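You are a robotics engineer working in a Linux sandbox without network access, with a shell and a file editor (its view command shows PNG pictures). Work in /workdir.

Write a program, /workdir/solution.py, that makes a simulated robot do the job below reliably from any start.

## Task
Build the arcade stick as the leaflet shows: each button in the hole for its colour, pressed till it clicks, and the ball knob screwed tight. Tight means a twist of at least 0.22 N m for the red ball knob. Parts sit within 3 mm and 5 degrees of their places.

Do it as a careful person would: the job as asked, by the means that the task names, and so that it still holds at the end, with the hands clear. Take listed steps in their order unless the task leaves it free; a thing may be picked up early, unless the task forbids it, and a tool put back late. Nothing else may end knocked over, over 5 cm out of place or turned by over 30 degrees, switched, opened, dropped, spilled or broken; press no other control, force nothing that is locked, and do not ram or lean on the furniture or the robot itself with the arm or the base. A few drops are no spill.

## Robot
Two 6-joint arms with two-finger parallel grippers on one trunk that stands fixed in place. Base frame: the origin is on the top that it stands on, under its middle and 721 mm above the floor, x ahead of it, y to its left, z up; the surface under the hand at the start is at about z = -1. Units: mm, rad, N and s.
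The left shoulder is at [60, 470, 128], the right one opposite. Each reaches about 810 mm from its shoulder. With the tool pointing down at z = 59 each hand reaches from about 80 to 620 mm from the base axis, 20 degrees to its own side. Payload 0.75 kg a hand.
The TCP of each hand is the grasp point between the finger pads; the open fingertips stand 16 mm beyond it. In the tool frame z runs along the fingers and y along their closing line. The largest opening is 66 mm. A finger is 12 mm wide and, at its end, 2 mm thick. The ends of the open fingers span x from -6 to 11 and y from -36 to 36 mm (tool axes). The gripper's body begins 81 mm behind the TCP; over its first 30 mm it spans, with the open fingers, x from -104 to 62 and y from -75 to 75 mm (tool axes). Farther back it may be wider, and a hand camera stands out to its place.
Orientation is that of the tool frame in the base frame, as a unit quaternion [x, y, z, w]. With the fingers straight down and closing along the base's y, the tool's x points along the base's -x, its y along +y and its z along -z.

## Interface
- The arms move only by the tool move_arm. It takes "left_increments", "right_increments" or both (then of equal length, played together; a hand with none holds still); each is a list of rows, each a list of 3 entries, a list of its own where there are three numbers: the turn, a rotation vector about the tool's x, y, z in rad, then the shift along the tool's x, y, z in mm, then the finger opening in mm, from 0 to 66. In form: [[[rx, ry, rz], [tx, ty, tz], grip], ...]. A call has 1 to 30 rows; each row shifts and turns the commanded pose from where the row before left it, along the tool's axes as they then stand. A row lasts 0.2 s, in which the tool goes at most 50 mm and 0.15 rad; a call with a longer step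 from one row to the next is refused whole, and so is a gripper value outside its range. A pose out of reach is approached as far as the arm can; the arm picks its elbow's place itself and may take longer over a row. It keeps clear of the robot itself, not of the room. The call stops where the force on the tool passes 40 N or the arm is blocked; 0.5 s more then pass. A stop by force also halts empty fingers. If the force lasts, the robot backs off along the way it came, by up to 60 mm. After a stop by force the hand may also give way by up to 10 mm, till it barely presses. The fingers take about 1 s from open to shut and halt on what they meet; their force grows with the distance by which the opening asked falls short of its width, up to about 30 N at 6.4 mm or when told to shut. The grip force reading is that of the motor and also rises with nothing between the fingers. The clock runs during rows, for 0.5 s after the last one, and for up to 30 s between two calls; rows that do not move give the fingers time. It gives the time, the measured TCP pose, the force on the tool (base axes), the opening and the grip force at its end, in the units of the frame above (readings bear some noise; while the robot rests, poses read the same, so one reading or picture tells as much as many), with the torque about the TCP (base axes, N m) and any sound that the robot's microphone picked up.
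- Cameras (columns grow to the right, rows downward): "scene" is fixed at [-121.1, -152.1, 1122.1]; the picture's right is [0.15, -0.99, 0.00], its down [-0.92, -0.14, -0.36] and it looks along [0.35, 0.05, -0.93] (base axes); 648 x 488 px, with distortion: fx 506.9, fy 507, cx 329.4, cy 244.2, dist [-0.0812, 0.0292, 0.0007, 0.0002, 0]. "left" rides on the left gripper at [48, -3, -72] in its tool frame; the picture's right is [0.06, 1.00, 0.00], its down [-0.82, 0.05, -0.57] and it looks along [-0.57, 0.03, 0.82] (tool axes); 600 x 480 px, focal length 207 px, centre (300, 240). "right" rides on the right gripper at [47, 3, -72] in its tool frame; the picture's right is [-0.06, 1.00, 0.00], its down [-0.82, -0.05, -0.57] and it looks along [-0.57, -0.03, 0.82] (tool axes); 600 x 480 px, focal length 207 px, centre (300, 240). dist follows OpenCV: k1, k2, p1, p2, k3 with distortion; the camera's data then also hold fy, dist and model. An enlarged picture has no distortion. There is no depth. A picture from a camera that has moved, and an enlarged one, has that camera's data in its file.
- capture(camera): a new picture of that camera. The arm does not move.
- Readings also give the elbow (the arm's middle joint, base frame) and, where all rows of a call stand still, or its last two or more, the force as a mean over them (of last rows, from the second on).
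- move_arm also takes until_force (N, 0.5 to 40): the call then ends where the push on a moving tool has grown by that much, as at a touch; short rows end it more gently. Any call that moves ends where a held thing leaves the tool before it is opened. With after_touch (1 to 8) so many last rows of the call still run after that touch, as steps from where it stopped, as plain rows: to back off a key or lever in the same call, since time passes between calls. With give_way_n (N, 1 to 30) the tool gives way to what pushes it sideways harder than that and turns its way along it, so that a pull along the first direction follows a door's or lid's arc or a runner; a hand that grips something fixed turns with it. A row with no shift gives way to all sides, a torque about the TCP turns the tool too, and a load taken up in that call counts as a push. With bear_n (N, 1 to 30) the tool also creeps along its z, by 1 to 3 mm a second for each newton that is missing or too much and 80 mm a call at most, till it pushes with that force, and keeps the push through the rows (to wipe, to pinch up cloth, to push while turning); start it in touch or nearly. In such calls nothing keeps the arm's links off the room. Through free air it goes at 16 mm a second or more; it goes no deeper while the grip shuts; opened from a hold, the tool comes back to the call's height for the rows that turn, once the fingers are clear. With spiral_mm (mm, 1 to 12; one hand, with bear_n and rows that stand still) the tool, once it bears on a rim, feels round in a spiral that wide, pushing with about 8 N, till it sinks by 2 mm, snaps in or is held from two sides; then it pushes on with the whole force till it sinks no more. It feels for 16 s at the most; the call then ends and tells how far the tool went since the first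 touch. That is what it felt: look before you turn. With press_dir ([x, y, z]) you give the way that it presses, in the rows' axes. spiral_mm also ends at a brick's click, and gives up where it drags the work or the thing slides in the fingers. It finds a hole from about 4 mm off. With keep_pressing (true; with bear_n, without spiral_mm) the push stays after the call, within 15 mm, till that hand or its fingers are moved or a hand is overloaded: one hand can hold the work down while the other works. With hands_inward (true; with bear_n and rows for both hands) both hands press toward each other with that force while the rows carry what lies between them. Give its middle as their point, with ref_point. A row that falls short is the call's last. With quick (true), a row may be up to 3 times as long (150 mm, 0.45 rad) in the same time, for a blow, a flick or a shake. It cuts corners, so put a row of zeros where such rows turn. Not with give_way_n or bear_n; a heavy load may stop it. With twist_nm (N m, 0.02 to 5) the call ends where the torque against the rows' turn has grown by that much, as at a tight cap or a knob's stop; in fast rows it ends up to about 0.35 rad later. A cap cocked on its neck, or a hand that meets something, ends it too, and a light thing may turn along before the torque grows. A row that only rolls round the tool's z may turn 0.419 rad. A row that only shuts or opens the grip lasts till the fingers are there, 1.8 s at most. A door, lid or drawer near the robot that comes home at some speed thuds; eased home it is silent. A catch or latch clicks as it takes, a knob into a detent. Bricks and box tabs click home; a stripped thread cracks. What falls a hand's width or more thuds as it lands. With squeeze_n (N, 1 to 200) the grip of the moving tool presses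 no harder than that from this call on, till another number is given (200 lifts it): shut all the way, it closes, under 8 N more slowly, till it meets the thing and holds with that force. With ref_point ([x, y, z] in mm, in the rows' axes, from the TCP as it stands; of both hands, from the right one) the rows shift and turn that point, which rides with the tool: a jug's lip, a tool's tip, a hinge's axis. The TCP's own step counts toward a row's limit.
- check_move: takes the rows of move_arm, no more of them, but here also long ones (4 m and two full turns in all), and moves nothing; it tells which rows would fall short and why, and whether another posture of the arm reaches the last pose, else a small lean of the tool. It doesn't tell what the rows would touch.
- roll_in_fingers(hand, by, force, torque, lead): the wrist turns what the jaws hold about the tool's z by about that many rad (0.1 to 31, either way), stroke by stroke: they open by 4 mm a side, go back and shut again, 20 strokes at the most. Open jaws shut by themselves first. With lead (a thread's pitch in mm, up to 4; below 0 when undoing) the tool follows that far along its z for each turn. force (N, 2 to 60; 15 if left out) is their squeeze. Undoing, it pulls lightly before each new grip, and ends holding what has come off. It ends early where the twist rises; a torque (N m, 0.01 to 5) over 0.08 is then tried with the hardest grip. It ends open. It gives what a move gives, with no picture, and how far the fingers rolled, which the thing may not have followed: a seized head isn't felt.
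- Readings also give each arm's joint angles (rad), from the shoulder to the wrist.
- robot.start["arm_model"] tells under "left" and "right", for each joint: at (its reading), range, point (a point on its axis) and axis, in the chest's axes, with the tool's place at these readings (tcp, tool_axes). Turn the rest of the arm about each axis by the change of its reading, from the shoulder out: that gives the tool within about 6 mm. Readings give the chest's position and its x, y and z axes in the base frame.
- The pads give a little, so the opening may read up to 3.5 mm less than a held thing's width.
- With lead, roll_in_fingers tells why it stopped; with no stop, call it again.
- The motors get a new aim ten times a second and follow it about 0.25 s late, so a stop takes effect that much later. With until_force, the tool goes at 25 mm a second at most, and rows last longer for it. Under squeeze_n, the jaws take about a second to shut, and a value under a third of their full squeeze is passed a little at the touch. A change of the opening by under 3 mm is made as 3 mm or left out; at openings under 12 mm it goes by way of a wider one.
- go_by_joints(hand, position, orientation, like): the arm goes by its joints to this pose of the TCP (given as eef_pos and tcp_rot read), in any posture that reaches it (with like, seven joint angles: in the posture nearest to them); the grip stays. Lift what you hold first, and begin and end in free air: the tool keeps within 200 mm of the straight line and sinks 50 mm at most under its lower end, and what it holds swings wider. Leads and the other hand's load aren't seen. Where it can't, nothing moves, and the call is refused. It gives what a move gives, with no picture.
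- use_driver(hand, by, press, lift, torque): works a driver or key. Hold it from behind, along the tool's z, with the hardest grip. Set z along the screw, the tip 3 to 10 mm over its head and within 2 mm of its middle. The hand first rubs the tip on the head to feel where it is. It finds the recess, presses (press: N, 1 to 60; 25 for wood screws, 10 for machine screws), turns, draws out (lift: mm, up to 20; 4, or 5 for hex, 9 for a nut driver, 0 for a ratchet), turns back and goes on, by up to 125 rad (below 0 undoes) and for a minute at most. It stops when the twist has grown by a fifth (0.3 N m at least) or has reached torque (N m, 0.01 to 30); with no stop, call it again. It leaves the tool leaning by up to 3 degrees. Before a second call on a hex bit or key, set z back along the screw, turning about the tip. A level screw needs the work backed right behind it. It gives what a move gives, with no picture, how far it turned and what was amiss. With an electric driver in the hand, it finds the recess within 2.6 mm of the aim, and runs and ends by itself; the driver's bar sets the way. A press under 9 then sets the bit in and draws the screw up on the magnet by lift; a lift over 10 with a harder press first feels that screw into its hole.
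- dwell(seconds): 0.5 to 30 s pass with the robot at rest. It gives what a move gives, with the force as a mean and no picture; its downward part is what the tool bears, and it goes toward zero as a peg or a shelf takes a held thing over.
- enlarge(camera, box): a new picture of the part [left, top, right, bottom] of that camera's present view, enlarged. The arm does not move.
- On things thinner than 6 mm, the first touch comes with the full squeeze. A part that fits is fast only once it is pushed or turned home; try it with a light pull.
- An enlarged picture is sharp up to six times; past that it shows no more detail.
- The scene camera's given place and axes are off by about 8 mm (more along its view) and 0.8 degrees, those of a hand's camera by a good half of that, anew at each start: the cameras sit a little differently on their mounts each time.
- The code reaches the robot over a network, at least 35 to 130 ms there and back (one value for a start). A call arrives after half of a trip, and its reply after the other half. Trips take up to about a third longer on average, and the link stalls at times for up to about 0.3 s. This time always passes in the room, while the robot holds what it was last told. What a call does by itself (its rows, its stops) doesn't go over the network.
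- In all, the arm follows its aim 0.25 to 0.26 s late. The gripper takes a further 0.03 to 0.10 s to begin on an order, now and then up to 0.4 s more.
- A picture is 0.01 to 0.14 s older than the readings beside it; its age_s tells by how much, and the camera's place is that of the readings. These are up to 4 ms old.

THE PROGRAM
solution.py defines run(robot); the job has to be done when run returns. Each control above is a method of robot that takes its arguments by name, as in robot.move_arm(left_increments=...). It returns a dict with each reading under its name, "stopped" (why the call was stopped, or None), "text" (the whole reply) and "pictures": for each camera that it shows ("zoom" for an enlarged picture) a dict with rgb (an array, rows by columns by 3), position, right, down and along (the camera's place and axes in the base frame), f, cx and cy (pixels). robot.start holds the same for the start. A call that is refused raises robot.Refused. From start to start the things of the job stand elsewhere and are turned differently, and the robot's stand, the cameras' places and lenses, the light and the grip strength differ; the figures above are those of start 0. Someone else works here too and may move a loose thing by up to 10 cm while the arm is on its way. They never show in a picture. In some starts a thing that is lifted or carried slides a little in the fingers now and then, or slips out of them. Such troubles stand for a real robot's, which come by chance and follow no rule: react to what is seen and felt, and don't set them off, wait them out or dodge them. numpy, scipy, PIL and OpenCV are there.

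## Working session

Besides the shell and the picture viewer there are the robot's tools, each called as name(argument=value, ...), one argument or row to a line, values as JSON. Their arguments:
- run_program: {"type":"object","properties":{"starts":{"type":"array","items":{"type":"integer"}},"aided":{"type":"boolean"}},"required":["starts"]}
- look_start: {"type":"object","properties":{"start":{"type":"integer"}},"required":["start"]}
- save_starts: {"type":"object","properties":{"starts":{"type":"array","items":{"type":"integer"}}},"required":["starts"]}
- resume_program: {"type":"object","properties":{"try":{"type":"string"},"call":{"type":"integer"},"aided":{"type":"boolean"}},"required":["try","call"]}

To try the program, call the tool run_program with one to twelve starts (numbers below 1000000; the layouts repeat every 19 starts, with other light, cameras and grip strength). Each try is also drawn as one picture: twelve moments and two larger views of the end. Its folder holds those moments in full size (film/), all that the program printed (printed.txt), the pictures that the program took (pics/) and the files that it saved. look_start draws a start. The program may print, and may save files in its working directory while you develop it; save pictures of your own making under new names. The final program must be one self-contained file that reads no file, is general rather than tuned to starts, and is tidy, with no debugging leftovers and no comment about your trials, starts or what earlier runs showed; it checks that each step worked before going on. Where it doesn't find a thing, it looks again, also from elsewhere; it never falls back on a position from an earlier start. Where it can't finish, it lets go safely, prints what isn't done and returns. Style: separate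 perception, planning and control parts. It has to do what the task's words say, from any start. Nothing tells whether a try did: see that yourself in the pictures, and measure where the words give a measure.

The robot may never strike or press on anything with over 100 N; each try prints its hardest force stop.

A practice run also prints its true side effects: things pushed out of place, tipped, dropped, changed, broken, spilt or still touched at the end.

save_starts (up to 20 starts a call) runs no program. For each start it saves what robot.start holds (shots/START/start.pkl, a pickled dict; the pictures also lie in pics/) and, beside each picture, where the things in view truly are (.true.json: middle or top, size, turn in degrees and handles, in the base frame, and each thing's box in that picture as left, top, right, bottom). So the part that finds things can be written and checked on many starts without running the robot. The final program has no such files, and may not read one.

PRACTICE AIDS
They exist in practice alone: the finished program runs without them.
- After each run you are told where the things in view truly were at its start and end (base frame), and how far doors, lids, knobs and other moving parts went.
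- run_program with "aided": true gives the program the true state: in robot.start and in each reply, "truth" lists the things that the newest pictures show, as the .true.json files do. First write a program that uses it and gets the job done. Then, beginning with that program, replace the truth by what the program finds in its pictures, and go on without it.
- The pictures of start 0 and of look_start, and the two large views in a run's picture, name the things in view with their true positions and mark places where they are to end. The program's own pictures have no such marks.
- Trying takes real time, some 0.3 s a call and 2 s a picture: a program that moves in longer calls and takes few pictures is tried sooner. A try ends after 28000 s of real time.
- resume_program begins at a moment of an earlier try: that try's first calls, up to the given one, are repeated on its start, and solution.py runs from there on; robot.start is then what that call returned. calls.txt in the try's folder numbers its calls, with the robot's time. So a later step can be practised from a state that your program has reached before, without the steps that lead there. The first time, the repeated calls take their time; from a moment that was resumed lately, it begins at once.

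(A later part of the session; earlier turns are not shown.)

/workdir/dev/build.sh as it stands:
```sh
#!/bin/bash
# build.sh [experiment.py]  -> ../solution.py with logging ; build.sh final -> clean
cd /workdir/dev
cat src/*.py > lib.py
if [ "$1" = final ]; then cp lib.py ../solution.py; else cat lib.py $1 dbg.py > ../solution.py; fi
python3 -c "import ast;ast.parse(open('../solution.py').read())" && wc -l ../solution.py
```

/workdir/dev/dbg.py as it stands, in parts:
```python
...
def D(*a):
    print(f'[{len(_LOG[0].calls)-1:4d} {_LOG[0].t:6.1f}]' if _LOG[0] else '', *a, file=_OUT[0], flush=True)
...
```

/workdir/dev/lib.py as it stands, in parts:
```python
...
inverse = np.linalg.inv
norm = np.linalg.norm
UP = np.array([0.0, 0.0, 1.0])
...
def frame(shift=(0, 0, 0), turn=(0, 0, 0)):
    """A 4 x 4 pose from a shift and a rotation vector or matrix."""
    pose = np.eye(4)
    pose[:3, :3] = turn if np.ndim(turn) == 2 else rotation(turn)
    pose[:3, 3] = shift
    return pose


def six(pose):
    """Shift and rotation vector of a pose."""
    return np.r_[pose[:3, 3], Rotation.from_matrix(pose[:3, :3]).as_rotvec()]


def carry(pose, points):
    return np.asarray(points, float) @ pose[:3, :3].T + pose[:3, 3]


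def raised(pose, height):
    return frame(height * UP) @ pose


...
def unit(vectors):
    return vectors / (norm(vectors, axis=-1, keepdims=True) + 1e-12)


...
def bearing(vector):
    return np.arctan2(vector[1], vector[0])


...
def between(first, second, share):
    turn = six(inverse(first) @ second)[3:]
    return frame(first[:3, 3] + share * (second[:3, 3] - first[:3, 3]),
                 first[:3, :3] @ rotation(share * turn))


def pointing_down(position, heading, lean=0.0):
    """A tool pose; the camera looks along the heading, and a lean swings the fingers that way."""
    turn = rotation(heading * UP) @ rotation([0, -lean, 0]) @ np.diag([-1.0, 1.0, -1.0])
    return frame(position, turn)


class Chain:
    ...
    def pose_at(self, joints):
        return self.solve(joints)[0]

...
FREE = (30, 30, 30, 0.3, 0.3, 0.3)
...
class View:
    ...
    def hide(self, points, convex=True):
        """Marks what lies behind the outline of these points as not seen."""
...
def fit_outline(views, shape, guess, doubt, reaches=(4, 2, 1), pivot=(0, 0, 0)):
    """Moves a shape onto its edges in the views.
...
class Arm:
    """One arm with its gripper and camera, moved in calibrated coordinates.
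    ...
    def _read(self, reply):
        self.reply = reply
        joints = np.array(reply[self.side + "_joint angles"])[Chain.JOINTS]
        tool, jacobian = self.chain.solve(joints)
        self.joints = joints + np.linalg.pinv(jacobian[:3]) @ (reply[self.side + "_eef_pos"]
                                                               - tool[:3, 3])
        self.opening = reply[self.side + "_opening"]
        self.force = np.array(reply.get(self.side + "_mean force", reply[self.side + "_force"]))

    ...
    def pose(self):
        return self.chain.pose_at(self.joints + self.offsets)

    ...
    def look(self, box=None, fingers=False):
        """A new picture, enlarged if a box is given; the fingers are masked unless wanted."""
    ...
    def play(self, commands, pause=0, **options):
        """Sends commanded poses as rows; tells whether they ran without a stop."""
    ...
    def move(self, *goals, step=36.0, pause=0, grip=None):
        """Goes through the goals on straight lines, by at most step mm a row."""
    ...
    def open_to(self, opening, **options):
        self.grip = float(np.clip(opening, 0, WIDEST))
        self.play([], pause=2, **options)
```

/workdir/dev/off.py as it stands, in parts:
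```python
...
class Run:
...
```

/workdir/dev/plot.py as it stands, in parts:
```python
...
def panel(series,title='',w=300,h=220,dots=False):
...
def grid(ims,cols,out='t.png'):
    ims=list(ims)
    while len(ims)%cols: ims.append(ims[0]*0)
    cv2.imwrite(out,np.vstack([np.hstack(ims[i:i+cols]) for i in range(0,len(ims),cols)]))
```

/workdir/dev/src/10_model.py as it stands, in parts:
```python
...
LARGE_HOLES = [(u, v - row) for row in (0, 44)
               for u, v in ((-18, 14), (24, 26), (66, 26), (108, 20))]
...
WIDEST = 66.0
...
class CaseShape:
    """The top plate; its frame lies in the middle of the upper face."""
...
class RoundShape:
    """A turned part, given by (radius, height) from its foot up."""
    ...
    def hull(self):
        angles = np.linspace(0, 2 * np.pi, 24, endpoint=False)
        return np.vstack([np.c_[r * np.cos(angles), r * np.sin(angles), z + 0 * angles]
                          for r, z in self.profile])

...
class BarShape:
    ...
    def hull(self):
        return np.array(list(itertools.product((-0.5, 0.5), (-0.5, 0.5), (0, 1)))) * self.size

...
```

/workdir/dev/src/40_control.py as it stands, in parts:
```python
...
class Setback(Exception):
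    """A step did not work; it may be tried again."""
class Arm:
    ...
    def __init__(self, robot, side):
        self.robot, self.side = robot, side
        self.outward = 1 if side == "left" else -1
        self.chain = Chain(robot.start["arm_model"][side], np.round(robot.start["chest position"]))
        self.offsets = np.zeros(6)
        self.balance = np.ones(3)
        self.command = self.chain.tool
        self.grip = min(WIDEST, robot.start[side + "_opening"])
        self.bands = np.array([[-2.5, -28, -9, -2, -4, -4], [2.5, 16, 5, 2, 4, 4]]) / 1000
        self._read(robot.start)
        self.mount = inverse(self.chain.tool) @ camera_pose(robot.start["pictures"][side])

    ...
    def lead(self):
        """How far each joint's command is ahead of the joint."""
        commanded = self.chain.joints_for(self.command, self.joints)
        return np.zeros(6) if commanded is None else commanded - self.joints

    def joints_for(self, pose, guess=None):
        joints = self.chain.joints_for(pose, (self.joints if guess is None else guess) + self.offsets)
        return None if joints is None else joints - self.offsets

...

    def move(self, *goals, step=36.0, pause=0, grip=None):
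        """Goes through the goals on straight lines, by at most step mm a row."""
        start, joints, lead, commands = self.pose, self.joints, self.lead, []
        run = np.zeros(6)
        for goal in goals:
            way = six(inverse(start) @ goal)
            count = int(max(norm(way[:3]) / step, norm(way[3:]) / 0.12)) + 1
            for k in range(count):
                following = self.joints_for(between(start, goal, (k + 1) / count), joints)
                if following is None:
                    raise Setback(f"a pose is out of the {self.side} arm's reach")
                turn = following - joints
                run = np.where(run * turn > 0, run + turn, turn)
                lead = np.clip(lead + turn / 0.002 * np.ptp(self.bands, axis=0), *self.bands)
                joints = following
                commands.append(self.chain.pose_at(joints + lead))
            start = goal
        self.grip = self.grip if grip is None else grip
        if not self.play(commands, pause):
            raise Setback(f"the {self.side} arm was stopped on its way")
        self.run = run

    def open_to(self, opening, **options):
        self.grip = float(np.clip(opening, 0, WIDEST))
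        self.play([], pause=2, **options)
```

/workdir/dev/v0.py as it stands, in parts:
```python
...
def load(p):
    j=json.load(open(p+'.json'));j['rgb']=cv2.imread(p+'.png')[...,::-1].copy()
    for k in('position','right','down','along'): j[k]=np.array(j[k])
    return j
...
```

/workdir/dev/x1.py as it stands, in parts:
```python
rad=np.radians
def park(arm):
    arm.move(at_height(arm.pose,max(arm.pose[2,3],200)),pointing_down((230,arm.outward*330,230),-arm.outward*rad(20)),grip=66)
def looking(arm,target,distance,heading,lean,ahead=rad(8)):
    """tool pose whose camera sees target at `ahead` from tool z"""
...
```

View /workdir/dev/t.png

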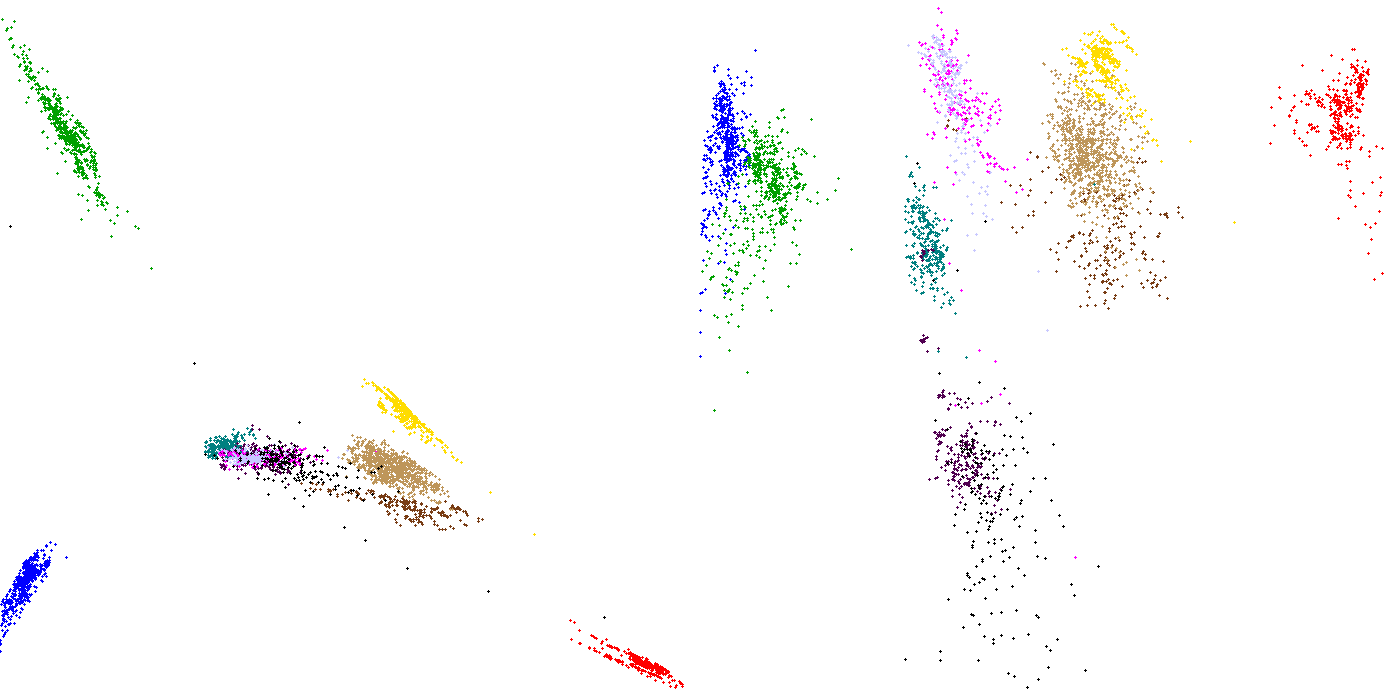

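```bash
cd /workdir/dev && cat > x2.py <<'E'
def button(r): return [(r-2.3,0),(r-.4,3),(r-.4,11),(r-2,13.5),(r-.5,18),(r+1.8,18),(r+1.8,26),(r+.8,27),(r-2.6,27),(r-2.6,30.5),(r-6,32.3),(2,33.2)]
def restore(robot,run):
    calls,_,notes=_pickle.load(open(f'/workdir/runs/{run}/log.pkl','rb'));now=robot.start;robot.start=calls[0][2]
    D(list(now))
    A={h:Arm(robot,h) for h in('left','right')};cal={n[1]:n[2] for n in notes if n[0]=='cal'}
    for h,a in A.items():
        a.offsets,a.mount=cal[h]['offsets'],cal[h]['mount'];a._read(now);sync(a)
    return A,cal
def sync(a):
    T=a.chain.pose_at(a.joints+a.bands.mean(0))
    a._read(a.robot.go_by_joints(hand=a.side,position=T[:3,3].tolist(),orientation=Rotation.from_matrix(T[:3,:3]).as_quat().tolist(),like=list(a.reply[a.side+'_joint angles'])));a.command=T
def extra(r): return {x:y for x,y in r.items() if not x.startswith(('left','right','chest','text','pict','time','truth')) and y}
def run(robot):
    A,cal=restore(robot,'009_start3');a,b=A['right'],A['left']
    a.move(pointing_down((300,-100,130),rad(57)),pointing_down((300,-100,100),rad(57)))
    for name,d in(('rad',[-.4,0,0]),('tan',[0,.4,0]),('ver',[0,0,.4])):
        for s in [1]*12+([-1]*16 if name!='ver' else [1]*8):
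            a.play([a.command@frame(np.array(d)*s)]);_LOG[0].notes.append((name,a.command,a.chain.pose_at(a.joints),a.lead,a.force))
    sh=RoundShape(button(15),(-1,-.3,1));P=frame((347,-286.5,4.4));hd=rad(57)
    G=pointing_down(P[:3,3]+22.5*UP,hd)@frame((-3.5,0,-12))
    a.move(raised(G,75),raised(G,35),grip=52,pause=1);v=a.look([200,90,400,250]);f=fit_outline([v],sh,P,(5,5,1,0,0,0));D(f.shown,f.matched,six(f.pose));P=f.pose
    G=pointing_down(P[:3,3]+22.5*UP,hd)@frame((-3.5,0,-12))
    a.move(G,step=8);D('err',a.pose[:3,3]-G[:3,3]);v=a.look([200,100,400,260]);f=fit_outline([v],sh,P,(5,5,3,0,0,0));D('pre',f.shown,f.matched,six(f.pose),(inverse(a.pose)@f.pose)[:3,3])
    a.open_to(0);D('grip',a.opening,a.reply['right_grasp_force'],a.pose[:3,3]-G[:3,3],extra(a.reply))
    H=inverse(a.pose)@f.pose;H[1,3]=0
    def inhand(tag):
        v=a.look([200,100,400,260]);f=fit_outline([v],sh,a.pose@H,(3,3,3,.1,.1,0),pivot=(0,0,22));h=inverse(a.pose)@f.pose;D(tag,f.shown,f.matched,h[:3,3],np.degrees(h[:2,2]),a.opening);return h
    inhand('gripped');a.move(raised(G,30));inhand('lifted')
    a.move(raised(G,120),pointing_down((330,-60,150),rad(30)))
    r=bearing(a.pose[:3,3]-b.chain.shoulder);c=carry(a.pose@H,(0,0,16))
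    b.move(looking(b,c,190,r,rad(65),rad(20)),pause=1);b.look([262,158,338,218]);_LOG[0].notes.append(('side',a.pose@H));b.look();park(b)
    case=cal['right']['case'];hole=carry(case,(*LARGE_HOLES[2],0))
    G=pointing_down(hole,hd)@frame(-H[:3,3])
    a.move(raised(G,22)@frame((-25,0,0)),pause=1);H=inhand('hover');v=a.look();v.hide(carry(a.pose@H,sh.hull()))
    f=fit_outline([v],CaseShape(1),case,(5,5,1,.004,.004,.05));D('case',f.shown,f.matched,carry(f.pose,(*LARGE_HOLES[2],0))-hole);case=f.pose;hole=carry(case,(*LARGE_HOLES[2],0))
    G=pointing_down(hole,hd)@frame(-H[:3,3])
    a.move(raised(G,10),raised(G,4),step=8)
    def report(tag):
        v=a.look();v.hide(carry(a.pose@H,sh.hull()));f=fit_outline([v],CaseShape(1),case,FREE,(8,4,2,1));T=case@inverse(f.pose)@a.pose
        D(tag,'read',(a.pose@H)[:3,3]-hole,'seen',(T@H)[:3,3]-hole,np.degrees(T[:2,2]),f.matched,'F',a.force,'lead',(a.lead*1e3).round(),extra(a.reply))
    report('entry')
    for i in range(22):
        ok=a.play([raised(a.command,-2.5)],pause=2);report(i)
        if not ok or a.force[2]>30: break
    D(a.reply['text'][-300:] if 'truth' not in a.reply else '')
    inhand('pressed')
    a.play([raised(a.command,15)]);report('eased');a.open_to(a.opening+8);report('open');a.move(raised(a.pose,40));a.look([200,100,400,260])
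E
cat x1.py x2.py > x.py; ./build.sh x.py; tail -3 ../runs/009_start3/calls.txt | cut -c1-200
```

```text
792 ../solution.py
286 321.1 s move_arm
287 323.7 s move_arm
288 323.7 s capture
```

resume_program(
  try="009_start3",
  call=287,
)

```text
start 3: the program ran to its end; ended at 394 s after 88 calls; force stops 0; side effects: stick large4 is still touched; picture: runs/010_start3/film.png
truly, at the start (base frame, mm): arcade stick case middle [285.0, -60.0, 43.0], turned -82.0 degrees; wrist rest middle [327.0, 250.0, 12.0], turned -86.0 degrees; dust washer middle [256.0, 195.0, 13.0], turned -86.0 degrees; shaft sleeve middle [252.0, 249.0, 19.0], turned -86.0 degrees; small white button middle [164.0, 214.0, 21.0], turned -86.0 degrees; small black button middle [157.0, 310.0, 21.0], turned -86.0 degrees; small black button middle [167.0, 166.0, 21.0], turned -86.0 degrees; small white button middle [161.0, 262.0, 21.0], turned -86.0 degrees; large red button middle [358.0, -408.0, 21.0], turned -79.0 degrees; large yellow button middle [255.0, -301.0, 21.0], turned -79.0 degrees; large blue button middle [426.0, -332.0, 21.0], turned -79.0 degrees; large green button middle [278.0, -423.0, 21.0], turned -79.0 degrees; large blue button middle [334.0, -286.0, 21.0], turned -79.0 degrees; large green button middle [414.0, -271.0, 21.0], turned -79.0 degrees; large red button middle [266.0, -362.0, 21.0], turned -79.0 degrees; large yellow button middle [346.0, -347.0, 21.0], turned -79.0 degrees
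truly, at the end (base frame, mm): arcade stick case middle [285.0, -60.0, 43.0], turned -82.0 degrees; wrist rest middle [327.0, 250.0, 12.0], turned -86.0 degrees; dust washer middle [256.0, 195.0, 13.0], turned -86.0 degrees; shaft sleeve middle [252.0, 249.0, 19.0], turned -86.0 degrees; small white button middle [164.0, 214.0, 21.0], turned -86.0 degrees; small black button middle [157.0, 310.0, 21.0], turned -86.0 degrees; small black button middle [167.0, 166.0, 21.0], turned -86.0 degrees; small white button middle [161.0, 262.0, 21.0], turned -86.0 degrees; large red button middle [358.0, -408.0, 21.0], turned -79.0 degrees; large yellow button middle [255.0, -301.0, 21.0], turned -79.0 degrees; large blue button middle [426.0, -332.0, 21.0], turned -79.0 degrees; large blue button middle [313.0, -64.0, 127.0], turned -106.0 degrees; large green button middle [414.0, -271.0, 21.0], turned -79.0 degrees; large yellow button middle [346.0, -347.0, 21.0], turned -79.0 degrees; red ball knob middle [248.0, 304.0, 21.0], turned -86.0 degrees; lever parts board middle [232.0, 243.0, 9.0], turned -86.0 degrees
Traceback (most recent call last):
  File "solution.py", line 790, in run
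    try: _run(r)
         ~~~~^^^
  File "solution.py", line 748, in run
    b.move(looking(b,c,190,r,rad(65),rad(20)),pause=1);b.look([262,158,338,218]);_LOG[0].notes.append(('side',a.pose@H));b.look();park(b)
    ~~~~~~^^^^^^^^^^^^^^^^^^^^^^^^^^^^^^^^^^^^^^^^^^^^
  File "solution.py", line 666, in move
    raise Setback(f"a pose is out of the {self.side} arm's reach")
<run_path>.Setback: a pose is out of the left arm's reach

calls 89 sim 393.9 real 56 cpu 1
```

```bash
cd /workdir/runs/010* && sed 's/  */ /g' out.txt | cut -c1-260
```

```text
[ 0 0.0] ['stopped', 'text', 'time_s', 'left_eef_pos', 'left_tcp_rot', 'left_force', 'left_torque', 'left_opening', 'left_grasp_force', 'left_joint angles', 'left_elbow', 'right_eef_pos', 'right_tcp_rot', 'right_force', 'right_torque', 'right_opening', 'right_
[ 81 387.4] 74 72 [ 347.18 -286.16 4.63 0. -0. -0. ]
[ 82 388.8] err [-1.82 -1.4 -6.05]
[ 83 388.8] pre 73 72 [ 347.11 -286.48 4.95 0. -0. -0. ] [ 1.13 -1.15 28.14]
[ 84 390.3] grip 31.9 33.1 [-2.53 -0.87 -7.08] {}
[ 85 390.3] gripped 43 43 [ 0.83 -0.12 26.98] [1.64 0.44] 31.9
[ 87 391.3] lifted 44 44 [ 1.39 0.08 26.69] [ 0.54 -0.21] 31.9
[ 88 393.9] Traceback (most recent call last):
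 File "solution.py", line 790, in run
 try: _run(r)
 ~~~~^^^
 File "solution.py", line 748, in run
 b.move(looking(b,c,190,r,rad(65),rad(20)),pause=1);b.look([262,158,338,218]);_LOG[0].notes.append(('side',a.pose@H));b.look();park(b)
 ~~~~~~^^^^^^^^^^^^^^^^^^^^^^^^^^^^^^^^^^^^^^^^^^^^
 File "solution.py", line 666, in move
 raise Setback(f"a pose is out of the {self.side} arm's reach")
<run_path>.Setback: a pose is out of the left arm's reach
```

```bash
cd /workdir/dev && python3 - <<'E'
from off import *
R=Run('010*');ims=[]
for name in('rad','tan','ver'):
    N=[n for n in R.notes if n[0]==name];T0=R.notes[0][1];x=np.arange(len(N))
    C=np.array([six(inverse(T0)@n[1]) for n in N]);M=np.array([six(inverse(T0)@n[2]) for n in N]);L=np.array([n[3] for n in N])*1e3
    ims+=[plot.panel([(x,C[:,k]),(x,M[:,k])],name+' '+'xyz'[k],330,260) for k in range(3)]+[plot.panel([(x,L[:,k]) for k in range(6)],'lead',330,260),plot.panel([(x,np.array([T0[:3,k]@n[4] for n in N])) for k in range(3)],'F',330,260)]
plot.grid(ims,5)
E
```

```text
(no output)
```

View /workdir/dev/t.png

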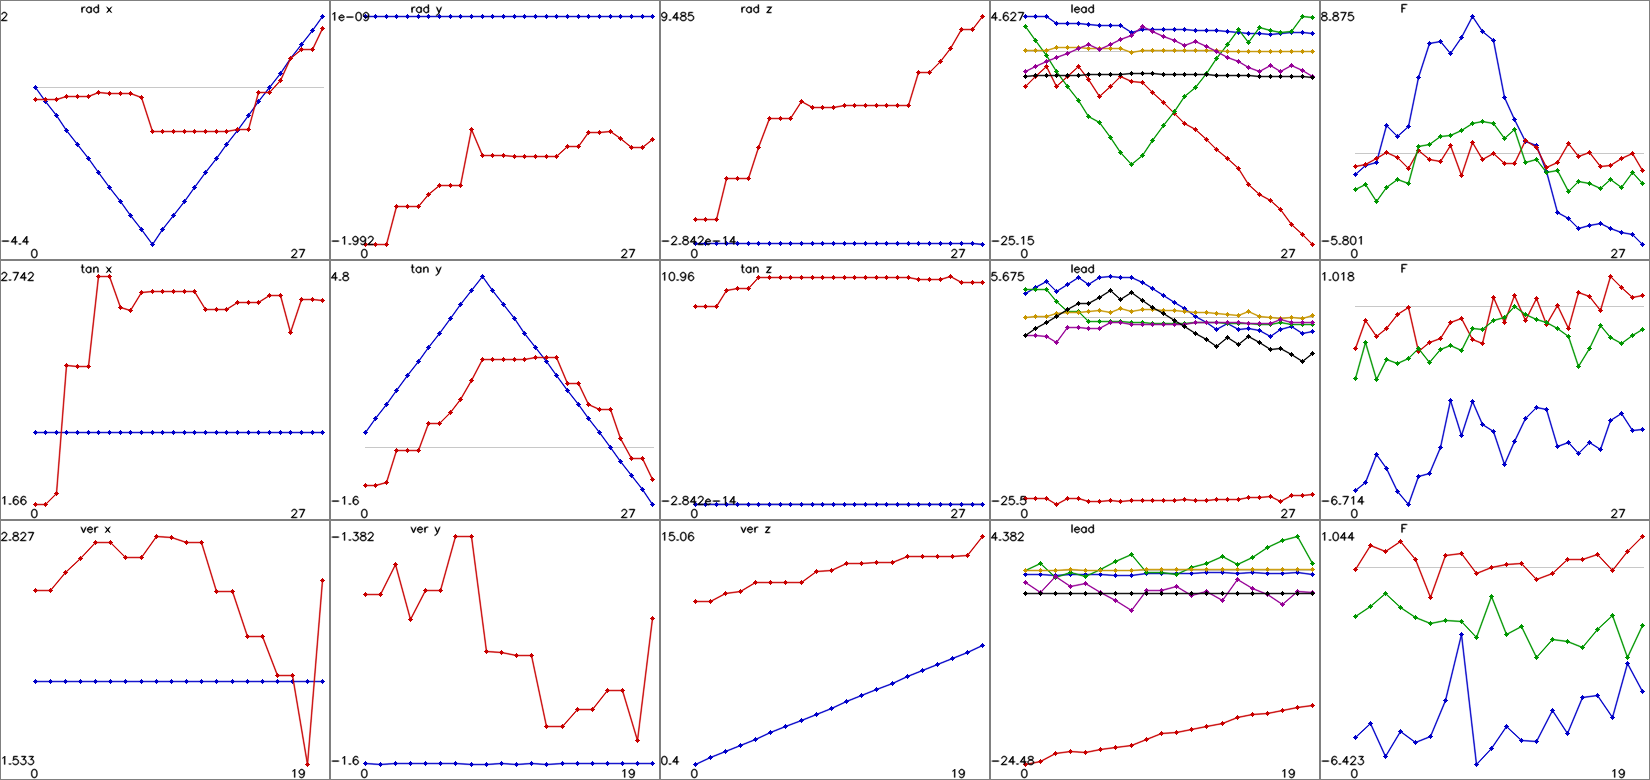

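```bash
cd /workdir/dev
python3 - <<'E'
s=open('src/40_control.py').read()
s=s.replace("[[-2.5, -28, -9, -2, -4, -4], [2.5, 16, 5, 2, 4, 4]]","[[-3, -45, -12, -2, -4, -4], [3, -4, 4, 2, 4, 4]]")
s=s.replace("""        self.grip = self.grip if grip is None else grip
""","""        previous = ([self.command] + commands)[-2]
        if norm(commands[-1][:3, 3] - previous[:3, 3]) < 2.5:
            commands.insert(-1, raised(commands[-1], -3 * np.sign(lead[1] - self.bands[:, 1].mean()) * -1))
        self.grip = self.grip if grip is None else grip
""")
s+='''
    def rebase(self):
        """Sets the command anew where the arm stands, after calls that leave it unknown."""
        pose = self.chain.pose_at(self.joints + self.bands.mean(0))
        self._read(self.robot.go_by_joints(
            hand=self.side, position=pose[:3, 3].tolist(),
            orientation=Rotation.from_matrix(pose[:3, :3]).as_quat().tolist(),
            like=list(self.reply[self.side + "_joint angles"])))
        self.command = pose
'''
open('src/40_control.py','w').write(s)
E
cat > x3.py <<'E'
def run(robot):
    A={h:Arm(robot,h) for h in('left','right')};rng=np.random.default_rng(1)
    for a in A.values(): a.rebase()
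    park(A['right'])
    for h,a in A.items():
        for i in range(12):
            p=[rng.uniform(160,400),a.outward*rng.uniform(-60,360),rng.choice([150,170])];g=pointing_down(p,-a.outward*rng.uniform(.6,1.4))
            if abs(p[1])>220: g=raised(g,-40)
            if a.joints_for(raised(g,25)) is None: continue
            for tag,gg,st in(('far',raised(g,rng.choice([20,20,0])),36),('down',raised(g,-15),10),('fix',raised(g,-15),10),('dn5',raised(g,-20),6),('up',raised(g,25),36)):
                try:a.move(gg,step=st)
                except Setback as e: D(e);break
                _LOG[0].notes.append(('servo',h,tag,a.joints,a.lead,a.run,a.pose[:3,3]-gg[:3,3],np.array(a.reply[h+'_elbow'])-a.chain.shoulder,a.pose[:3,3]-a.chain.shoulder))
        park(a)
    robot.capture(camera='scene')
E
cat x1.py x3.py > x.py; ./build.sh x.py
```

```text
772 ../solution.py
```

run_program(
  starts=[3,7],
)

```text
start 3: the program ran to its end; ended at 132 s after 116 calls; force stops 0; side effects: none; picture: runs/011_start3/film.png
truly, at the start (base frame, mm): arcade stick case middle [285.0, -60.0, 43.0], turned -82.0 degrees; wrist rest middle [327.0, 250.0, 12.0], turned -86.0 degrees; dust washer middle [256.0, 195.0, 13.0], turned -86.0 degrees; shaft sleeve middle [252.0, 249.0, 19.0], turned -86.0 degrees; small white button middle [164.0, 214.0, 21.0], turned -86.0 degrees; small black button middle [157.0, 310.0, 21.0], turned -86.0 degrees; small black button middle [167.0, 166.0, 21.0], turned -86.0 degrees; small white button middle [161.0, 262.0, 21.0], turned -86.0 degrees; large red button middle [358.0, -408.0, 21.0], turned -79.0 degrees; large yellow button middle [255.0, -301.0, 21.0], turned -79.0 degrees; large blue button middle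 [426.0, -332.0, 21.0], turned -79.0 degrees; large green button middle [278.0, -423.0, 21.0], turned -79.0 degrees; large blue button middle [334.0, -286.0, 21.0], turned -79.0 degrees; large green button middle [414.0, -271.0, 21.0], turned -79.0 degrees; large red button middle [266.0, -362.0, 21.0], turned -79.0 degrees; large yellow button middle [346.0, -347.0, 21.0], turned -79.0 degrees
truly, at the end (base frame, mm): arcade stick case middle [285.0, -60.0, 43.0], turned -82.0 degrees; wrist rest middle [327.0, 250.0, 12.0], turned -86.0 degrees; dust washer middle [256.0, 195.0, 13.0], turned -86.0 degrees; shaft sleeve middle [252.0, 249.0, 19.0], turned -86.0 degrees; small white button middle [164.0, 214.0, 21.0], turned -86.0 degrees; small black button middle [114.0, 287.0, 21.0], turned -86.0 degrees; small black button middle [167.0, 166.0, 21.0], turned -86.0 degrees; small white button middle [161.0, 262.0, 21.0], turned -86.0 degrees; large red button middle [358.0, -408.0, 21.0], turned -79.0 degrees; large yellow button middle [255.0, -301.0, 21.0], turned -79.0 degrees; large blue button middle [426.0, -332.0, 21.0], turned -79.0 degrees; large green button middle [278.0, -423.0, 21.0], turned -79.0 degrees; large blue button middle [334.0, -286.0, 21.0], turned -79.0 degrees; large green button middle [414.0, -271.0, 21.0], turned -79.0 degrees; large red button middle [266.0, -362.0, 21.0], turned -79.0 degrees; large yellow button middle [346.0, -347.0, 21.0], turned -79.0 degrees
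calls 117 sim 131.6 real 94 cpu 1

start 7: the program ran to its end; ended at 133 s after 116 calls; force stops 0; side effects: none; picture: runs/011_start7/film.png
truly, at the start (base frame, mm): arcade stick case middle [298.0, 32.0, 42.0], turned -71.0 degrees; wrist rest middle [383.0, 313.0, 13.0], turned -85.0 degrees; dust washer middle [315.0, 259.0, 14.0], turned -85.0 degrees; shaft sleeve middle [311.0, 312.0, 20.0], turned -85.0 degrees; small white button middle [227.0, 276.0, 21.0], turned -85.0 degrees; small black button middle [219.0, 368.0, 21.0], turned -85.0 degrees; small black button middle [231.0, 230.0, 21.0], turned -85.0 degrees; small white button middle [223.0, 322.0, 21.0], turned -85.0 degrees; large red button middle [334.0, -351.0, 21.0], turned -85.0 degrees; large yellow button middle [249.0, -244.0, 21.0], turned -85.0 degrees; large blue button middle [405.0, -287.0, 21.0], turned -85.0 degrees; large green button middle [259.0, -358.0, 21.0], turned -85.0 degrees; large blue button middle [324.0, -237.0, 21.0], turned -85.0 degrees; large green button middle [400.0, -230.0, 21.0], turned -85.0 degrees; large red button middle [254.0, -301.0, 21.0], turned -85.0 degrees; large yellow button middle [329.0, -294.0, 21.0], turned -85.0 degrees
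truly, at the end (base frame, mm): arcade stick case middle [298.0, 32.0, 42.0], turned -71.0 degrees; wrist rest middle [383.0, 313.0, 13.0], turned -85.0 degrees; dust washer middle [315.0, 259.0, 14.0], turned -85.0 degrees; shaft sleeve middle [311.0, 312.0, 20.0], turned -85.0 degrees; small white button middle [227.0, 276.0, 21.0], turned -85.0 degrees; small black button middle [219.0, 368.0, 21.0], turned -85.0 degrees; small black button middle [231.0, 230.0, 21.0], turned -85.0 degrees; small white button middle [223.0, 322.0, 21.0], turned -85.0 degrees; large red button middle [334.0, -351.0, 21.0], turned -85.0 degrees; large yellow button middle [249.0, -244.0, 21.0], turned -85.0 degrees; large blue button middle [405.0, -287.0, 21.0], turned -85.0 degrees; large green button middle [259.0, -358.0, 21.0], turned -85.0 degrees; large blue button middle [324.0, -237.0, 21.0], turned -85.0 degrees; large green button middle [400.0, -230.0, 21.0], turned -85.0 degrees; large red button middle [254.0, -301.0, 21.0], turned -85.0 degrees; large yellow button middle [329.0, -294.0, 21.0], turned -85.0 degrees
calls 117 sim 133.0 real 94 cpu 1
```

```bash
cd /workdir/dev && cat > p3.py <<'E'
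from off import *
ims=[]
for r in sys.argv[1:]:
  R=Run(r)
  for h in('left','right'):
    N=[n for n in R.notes if n[0]=='servo' and n[1]==h];L=np.array([n[4] for n in N])*1e3;run=np.array([n[5] for n in N])*1e3
    g=np.array([.5*n[7][:2]@unit(n[8][:2])+.5*norm(n[8][:2]) for n in N])
    for k in range(6): ims.append(plot.panel([(g[m],L[m,k]) for m in(run[:,k]>8,run[:,k]<-8) if m.any()],f'{r} {h} j{k}',280,230,dots=True))
    for tag in('far','down','fix','dn5'):
        E=np.array([n[6] for n in N if n[2]==tag]);print(r,h,tag,E.mean(0),E.std(0))
plot.grid(ims,6)
E
python3 p3.py 011_start3 011_start7
```

```text
Traceback (most recent call last):
  File "/workdir/dev/p3.py", line 8, in <module>
    for k in range(6): ims.append(plot.panel([(g[m],L[m,k]) for m in(run[:,k]>8,run[:,k]<-8) if m.any()],f'{r} {h} j{k}',280,230,dots=True))
                                  ~~~~~~~~~~^^^^^^^^^^^^^^^^^^^^^^^^^^^^^^^^^^^^^^^^^^^^^^^^^^^^^^^^^^^^^^^^^^^^^^^^^^^^^^^^^^^^^^^^^^^^^^^
  File "/workdir/dev/plot.py", line 4, in panel
    im=np.full((h,w,3),255,'u1');X=np.concatenate([s[0] for s in series]);Y=np.concatenate([s[1] for s in series])
                                   ~~~~~~~~~~~~~~^^^^^^^^^^^^^^^^^^^^^^^^
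ValueError: need at least one array to concatenate
```

View /workdir/dev/t.png

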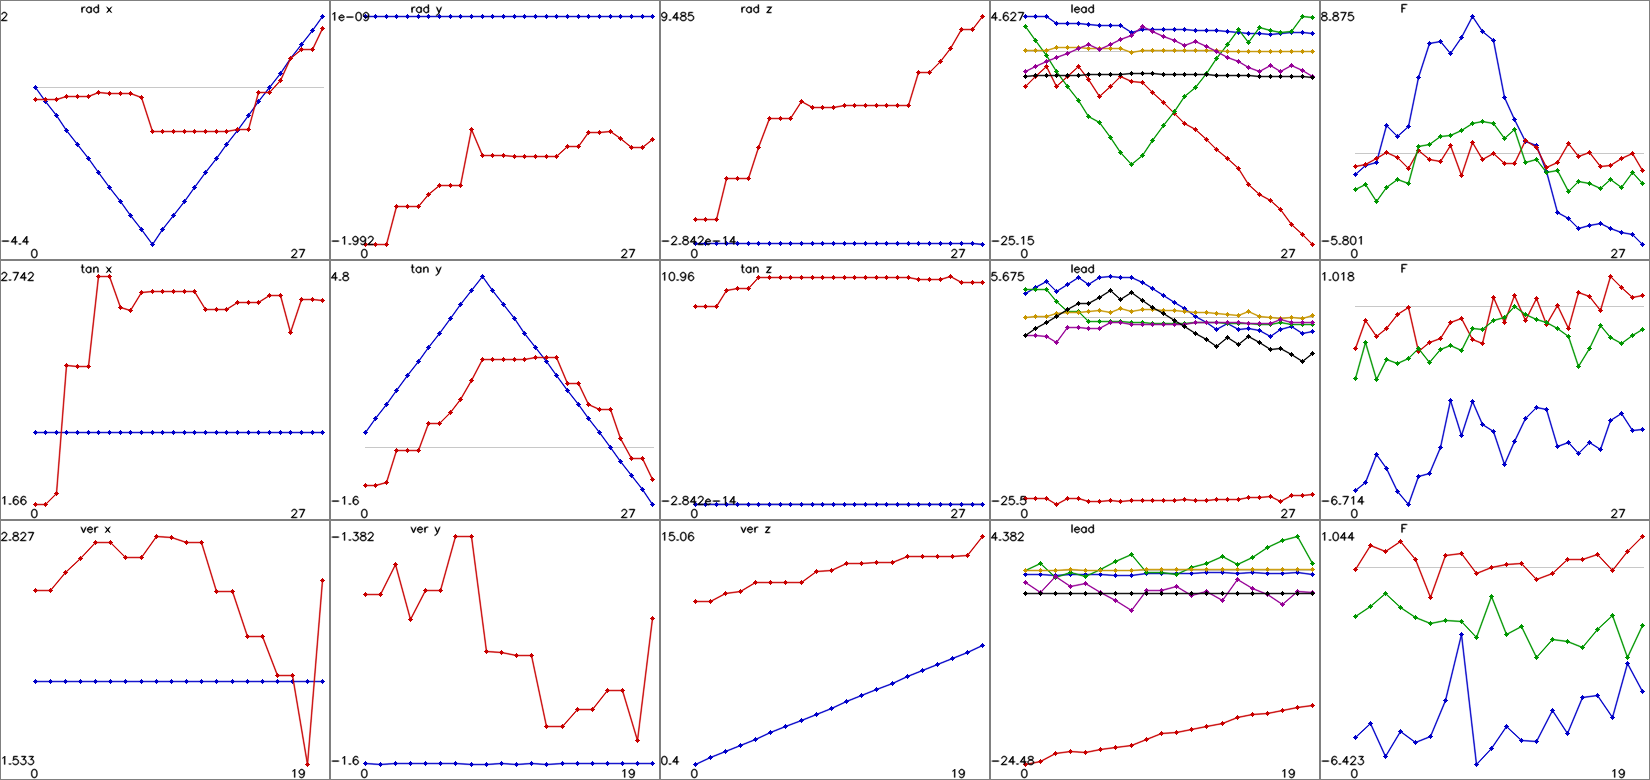

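```bash
cd /workdir/dev && sed -i 's/run\[:,k\]>8,run\[:,k\]<-8/run[:,k]>(8 if k!=3 else 0),run[:,k]<(-8 if k!=3 else 0)/' p3.py && python3 p3.py 011_start3 011_start7
```

```text
011_start3 left far [-0.65  0.78  1.49] [0.95 0.78 2.15]
011_start3 left down [-0.33  0.83  0.23] [0.62 0.46 0.78]
011_start3 left fix [ 0.05  0.53 -0.11] [0.29 0.65 1.07]
011_start3 left dn5 [-0.41  0.75  0.17] [0.38 0.33 0.86]
011_start3 right far [-0.5  -0.42  1.87] [0.97 0.79 2.66]
011_start3 right down [-0.3  -0.43  0.58] [0.51 0.49 1.52]
011_start3 right fix [-0.54 -0.45 -0.24] [0.49 0.43 0.91]
011_start3 right dn5 [-0.05 -0.37  0.75] [0.45 0.3  0.83]
011_start7 left far [-0.21  0.45  2.46] [1.23 2.35 2.98]
011_start7 left down [-0.18  0.71  0.81] [1.03 0.95 1.03]
011_start7 left fix [-0.17  0.46  0.28] [0.59 0.56 1.23]
011_start7 left dn5 [-0.3   0.54  0.55] [0.65 0.74 1.35]
011_start7 right far [-0.92 -0.54  0.72] [1.33 0.89 3.53]
011_start7 right down [-0.71 -0.69  0.08] [0.61 0.63 1.93]
011_start7 right fix [-0.66 -0.76 -0.41] [0.65 0.8  1.46]
011_start7 right dn5 [-0.66 -0.68  0.29] [0.28 0.49 1.55]
```

View /workdir/dev/t.png

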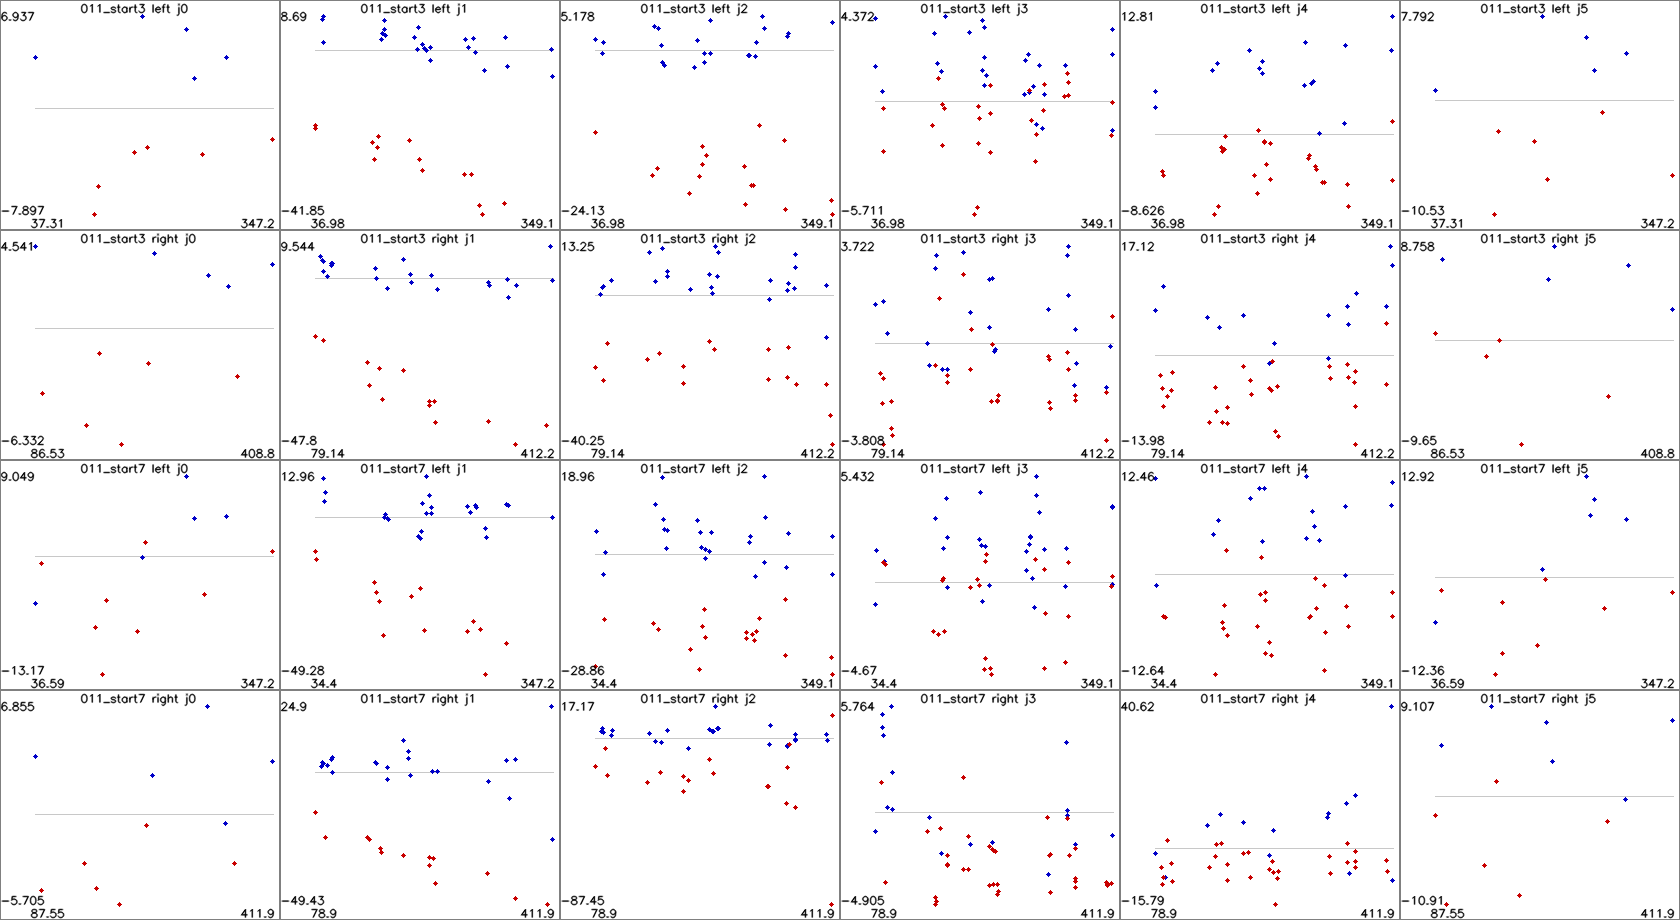

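```bash
cd /workdir/dev && python3 - <<'E'
s=open('src/40_control.py').read()
s=s.replace("        self.bands = np.array([[-3, -45, -12, -2, -4, -4], [3, -4, 4, 2, 4, 4]]) / 1000\n","        self.play_band = np.array([[-3, -27, -16, -1.5, -4.5, -4.5], [3, 2, 1.5, 1.5, 6, 4.5]]) / 1000\n")
s=s.replace("""    def joints_for(self, pose, guess=None):""","""    def bands(self, joints):
        \"\"\"The leads at which the joints turn back and on; the shoulder's grow with its load.\"\"\"
        return self.play_band - np.outer((0.023, 0.006), np.eye(6)[1]) * np.sin(joints[1])

    def joints_for(self, pose, guess=None):""")
i=s.index("    def move(self");j=s.index("    def open_to")
s=s[:i]+'''    def move(self, *goals, step=36.0, pause=0, grip=None, learn=True):
        """Goes through the goals on straight lines, by at most step mm a row."""
        start, joints, lead = self.pose, self.joints, self.lead
        commands, run = [self.command], np.zeros(6)
        for goal in goals:
            way = six(inverse(start) @ goal)
            count = int(max(norm(way[:3]) / step, norm(way[3:]) / 0.12)) + 1
            for k in range(count):
                following = self.joints_for(between(start, goal, (k + 1) / count), joints)
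                if following is None:
                    raise Setback(f"a pose is out of the {self.side} arm's reach")
                turn, joints, bands = following - joints, following, self.bands(following)
                run = np.where(run * turn > 0, run + turn, turn)
                lead = np.clip(lead + turn / 0.002 * (bands[1] - bands[0]), *bands)
                commands.append(self.chain.pose_at(joints + lead))
            start = goal
        # The motors take up no step of under a millimetre, so a short one gets a run-up
        # from inside the shoulder's band.
        if norm(commands[-1][:3, 3] - commands[-2][:3, 3]) < 2.5:
            commands.insert(-1, raised(commands[-1], 3 * np.sign(lead[1] - bands[:, 1].mean())))
        self.grip = self.grip if grip is None else float(np.clip(grip, 0, WIDEST))
        if not self.play(commands[1:], pause):
            self.rebase()
            raise Setback(f"the {self.side} arm was stopped on its way")
        if learn:
            short = np.clip(joints - self.joints, -0.005, 0.005)
            self.play_band += 0.08 * short * np.array([run < -0.01, run > 0.01])

'''+s[j:]
s=s.replace("self.bands.mean(0)","self.bands(self.joints).mean(0)")
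open('src/40_control.py','w').write(s)
s=open('x2.py').read()
i=s.index("def sync");j=s.index("def extra");s=s[:i]+s[j:];s=s.replace("sync(a)","a.rebase()").replace("    D(list(now))\n","")
i=s.index("    a.move(pointing_down((300,-100,130)");j=s.index("    sh=RoundShape");s=s[:i]+s[j:]
s=s.replace("pointing_down((330,-60,150),rad(30))","pointing_down((400,-120,170),rad(30))").replace("b.move(looking(b,c,190,r,rad(65),rad(20)),pause=1)","b.move(pointing_down((330,60,260),r,.3),looking(b,c,190,r,rad(65),rad(20)),pause=1)").replace("park(b)","b.move(pointing_down((330,60,260),r,.3));park(b)")
open('x2.py','w').write(s)
E
cat x1.py x2.py > x.py; ./build.sh x.py
```

```text
803 ../solution.py
```

resume_program(
  try="009_start3",
  call=287,
)

```text
start 3: the program ran to its end; ended at 334 s after 11 calls; force stops 0; side effects: stick large4 is still touched; picture: runs/012_start3/film.png
truly, at the start (base frame, mm): arcade stick case middle [285.0, -60.0, 43.0], turned -82.0 degrees; wrist rest middle [327.0, 250.0, 12.0], turned -86.0 degrees; dust washer middle [256.0, 195.0, 13.0], turned -86.0 degrees; shaft sleeve middle [252.0, 249.0, 19.0], turned -86.0 degrees; small white button middle [164.0, 214.0, 21.0], turned -86.0 degrees; small black button middle [157.0, 310.0, 21.0], turned -86.0 degrees; small black button middle [167.0, 166.0, 21.0], turned -86.0 degrees; small white button middle [161.0, 262.0, 21.0], turned -86.0 degrees; large red button middle [358.0, -408.0, 21.0], turned -79.0 degrees; large yellow button middle [255.0, -301.0, 21.0], turned -79.0 degrees; large blue button middle [426.0, -332.0, 21.0], turned -79.0 degrees; large green button middle [278.0, -423.0, 21.0], turned -79.0 degrees; large blue button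 middle [334.0, -286.0, 21.0], turned -79.0 degrees; large green button middle [414.0, -271.0, 21.0], turned -79.0 degrees; large red button middle [266.0, -362.0, 21.0], turned -79.0 degrees; large yellow button middle [346.0, -347.0, 21.0], turned -79.0 degrees
truly, at the end (base frame, mm): arcade stick case middle [285.0, -60.0, 43.0], turned -82.0 degrees; wrist rest middle [327.0, 250.0, 12.0], turned -86.0 degrees; dust washer middle [256.0, 195.0, 13.0], turned -86.0 degrees; shaft sleeve middle [252.0, 249.0, 19.0], turned -86.0 degrees; small white button middle [164.0, 214.0, 21.0], turned -86.0 degrees; small black button middle [157.0, 310.0, 21.0], turned -86.0 degrees; small black button middle [167.0, 166.0, 21.0], turned -86.0 degrees; small white button middle [161.0, 262.0, 21.0], turned -86.0 degrees; large yellow button middle [255.0, -301.0, 21.0], turned -79.0 degrees; large blue button middle [426.0, -332.0, 21.0], turned -79.0 degrees; large green button middle [278.0, -423.0, 21.0], turned -79.0 degrees; large blue button middle [382.0, -122.0, 151.0], turned -116.0 degrees; large green button middle [414.0, -271.0, 21.0], turned -79.0 degrees; large red button middle [266.0, -362.0, 21.0], turned -79.0 degrees; large yellow button middle [346.0, -347.0, 21.0], turned -79.0 degrees; red ball knob middle [248.0, 304.0, 21.0], turned -86.0 degrees
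Traceback (most recent call last):
  File "solution.py", line 801, in run
    try: _run(r)
         ~~~~^^^
  File "solution.py", line 759, in run
    b.move(pointing_down((330,60,260),r,.3),looking(b,c,190,r,rad(65),rad(20)),pause=1);b.look([262,158,338,218]);_LOG[0].notes.append(('side',a.pose@H));b.look();b.move(pointing_down((330,60,260),r,.3));park(b)
    ~~~~~~^^^^^^^^^^^^^^^^^^^^^^^^^^^^^^^^^^^^^^^^^^^^^^^^^^^^^^^^^^^^^^^^^^^^^^^^^^^^^
  File "solution.py", line 670, in move
    raise Setback(f"a pose is out of the {self.side} arm's reach")
<run_path>.Setback: a pose is out of the left arm's reach

calls 12 sim 333.6 real 11 cpu 1
```

```bash
cd /workdir/runs/012* && sed 's/  */ /g' out.txt | cut -c1-200
```

```text
[ 4 327.5] 74 71 [ 346.86 -286.29 4.78 0. -0. -0. ]
[ 5 329.2] err [ 0.6 0.26 -0.22]
[ 6 329.2] pre 77 75 [ 346.78 -286.58 4.73 0. -0. -0. ] [ 4.18 0.23 34.35]
[ 7 330.6] grip 31.9 33.4 [-0.13 0.32 -1.61] {}
[ 8 330.6] gripped 57 54 [ 3.3 0.03 32.89] [0.76 0.03] 31.9
[ 10 331.4] lifted 55 55 [ 3.89 0.21 32.45] [-0.32 -0.63] 31.9
[ 11 333.6] Traceback (most recent call last):
 File "solution.py", line 801, in run
 try: _run(r)
 ~~~~^^^
 File "solution.py", line 759, in run
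 b.move(pointing_down((330,60,260),r,.3),looking(b,c,190,r,rad(65),rad(20)),pause=1);b.look([262,158,338,218]);_LOG[0].notes.append(('side',a.pose@H));b.look();b.move(pointing_down((330,60,260),r,.3))
 ~~~~~~^^^^^^^^^^^^^^^^^^^^^^^^^^^^^^^^^^^^^^^^^^^^^^^^^^^^^^^^^^^^^^^^^^^^^^^^^^^^^
 File "solution.py", line 670, in move
 raise Setback(f"a pose is out of the {self.side} arm's reach")
<run_path>.Setback: a pose is out of the left arm's reach
```

```bash
cd /workdir/dev && sed -i 's/looking(b,c,190,r,rad(65),rad(20))/looking(b,c,190,r,rad(48),rad(35))/; s/\[262,158,338,218\]/[262,210,338,270]/; s/a.move(raised(G,120),pointing_down((400,-120,170)/a.move(raised(G,120),pointing_down((400,-120,200)/' x2.py && cat x1.py x2.py > x.py; ./build.sh x.py
```

```text
803 ../solution.py
```

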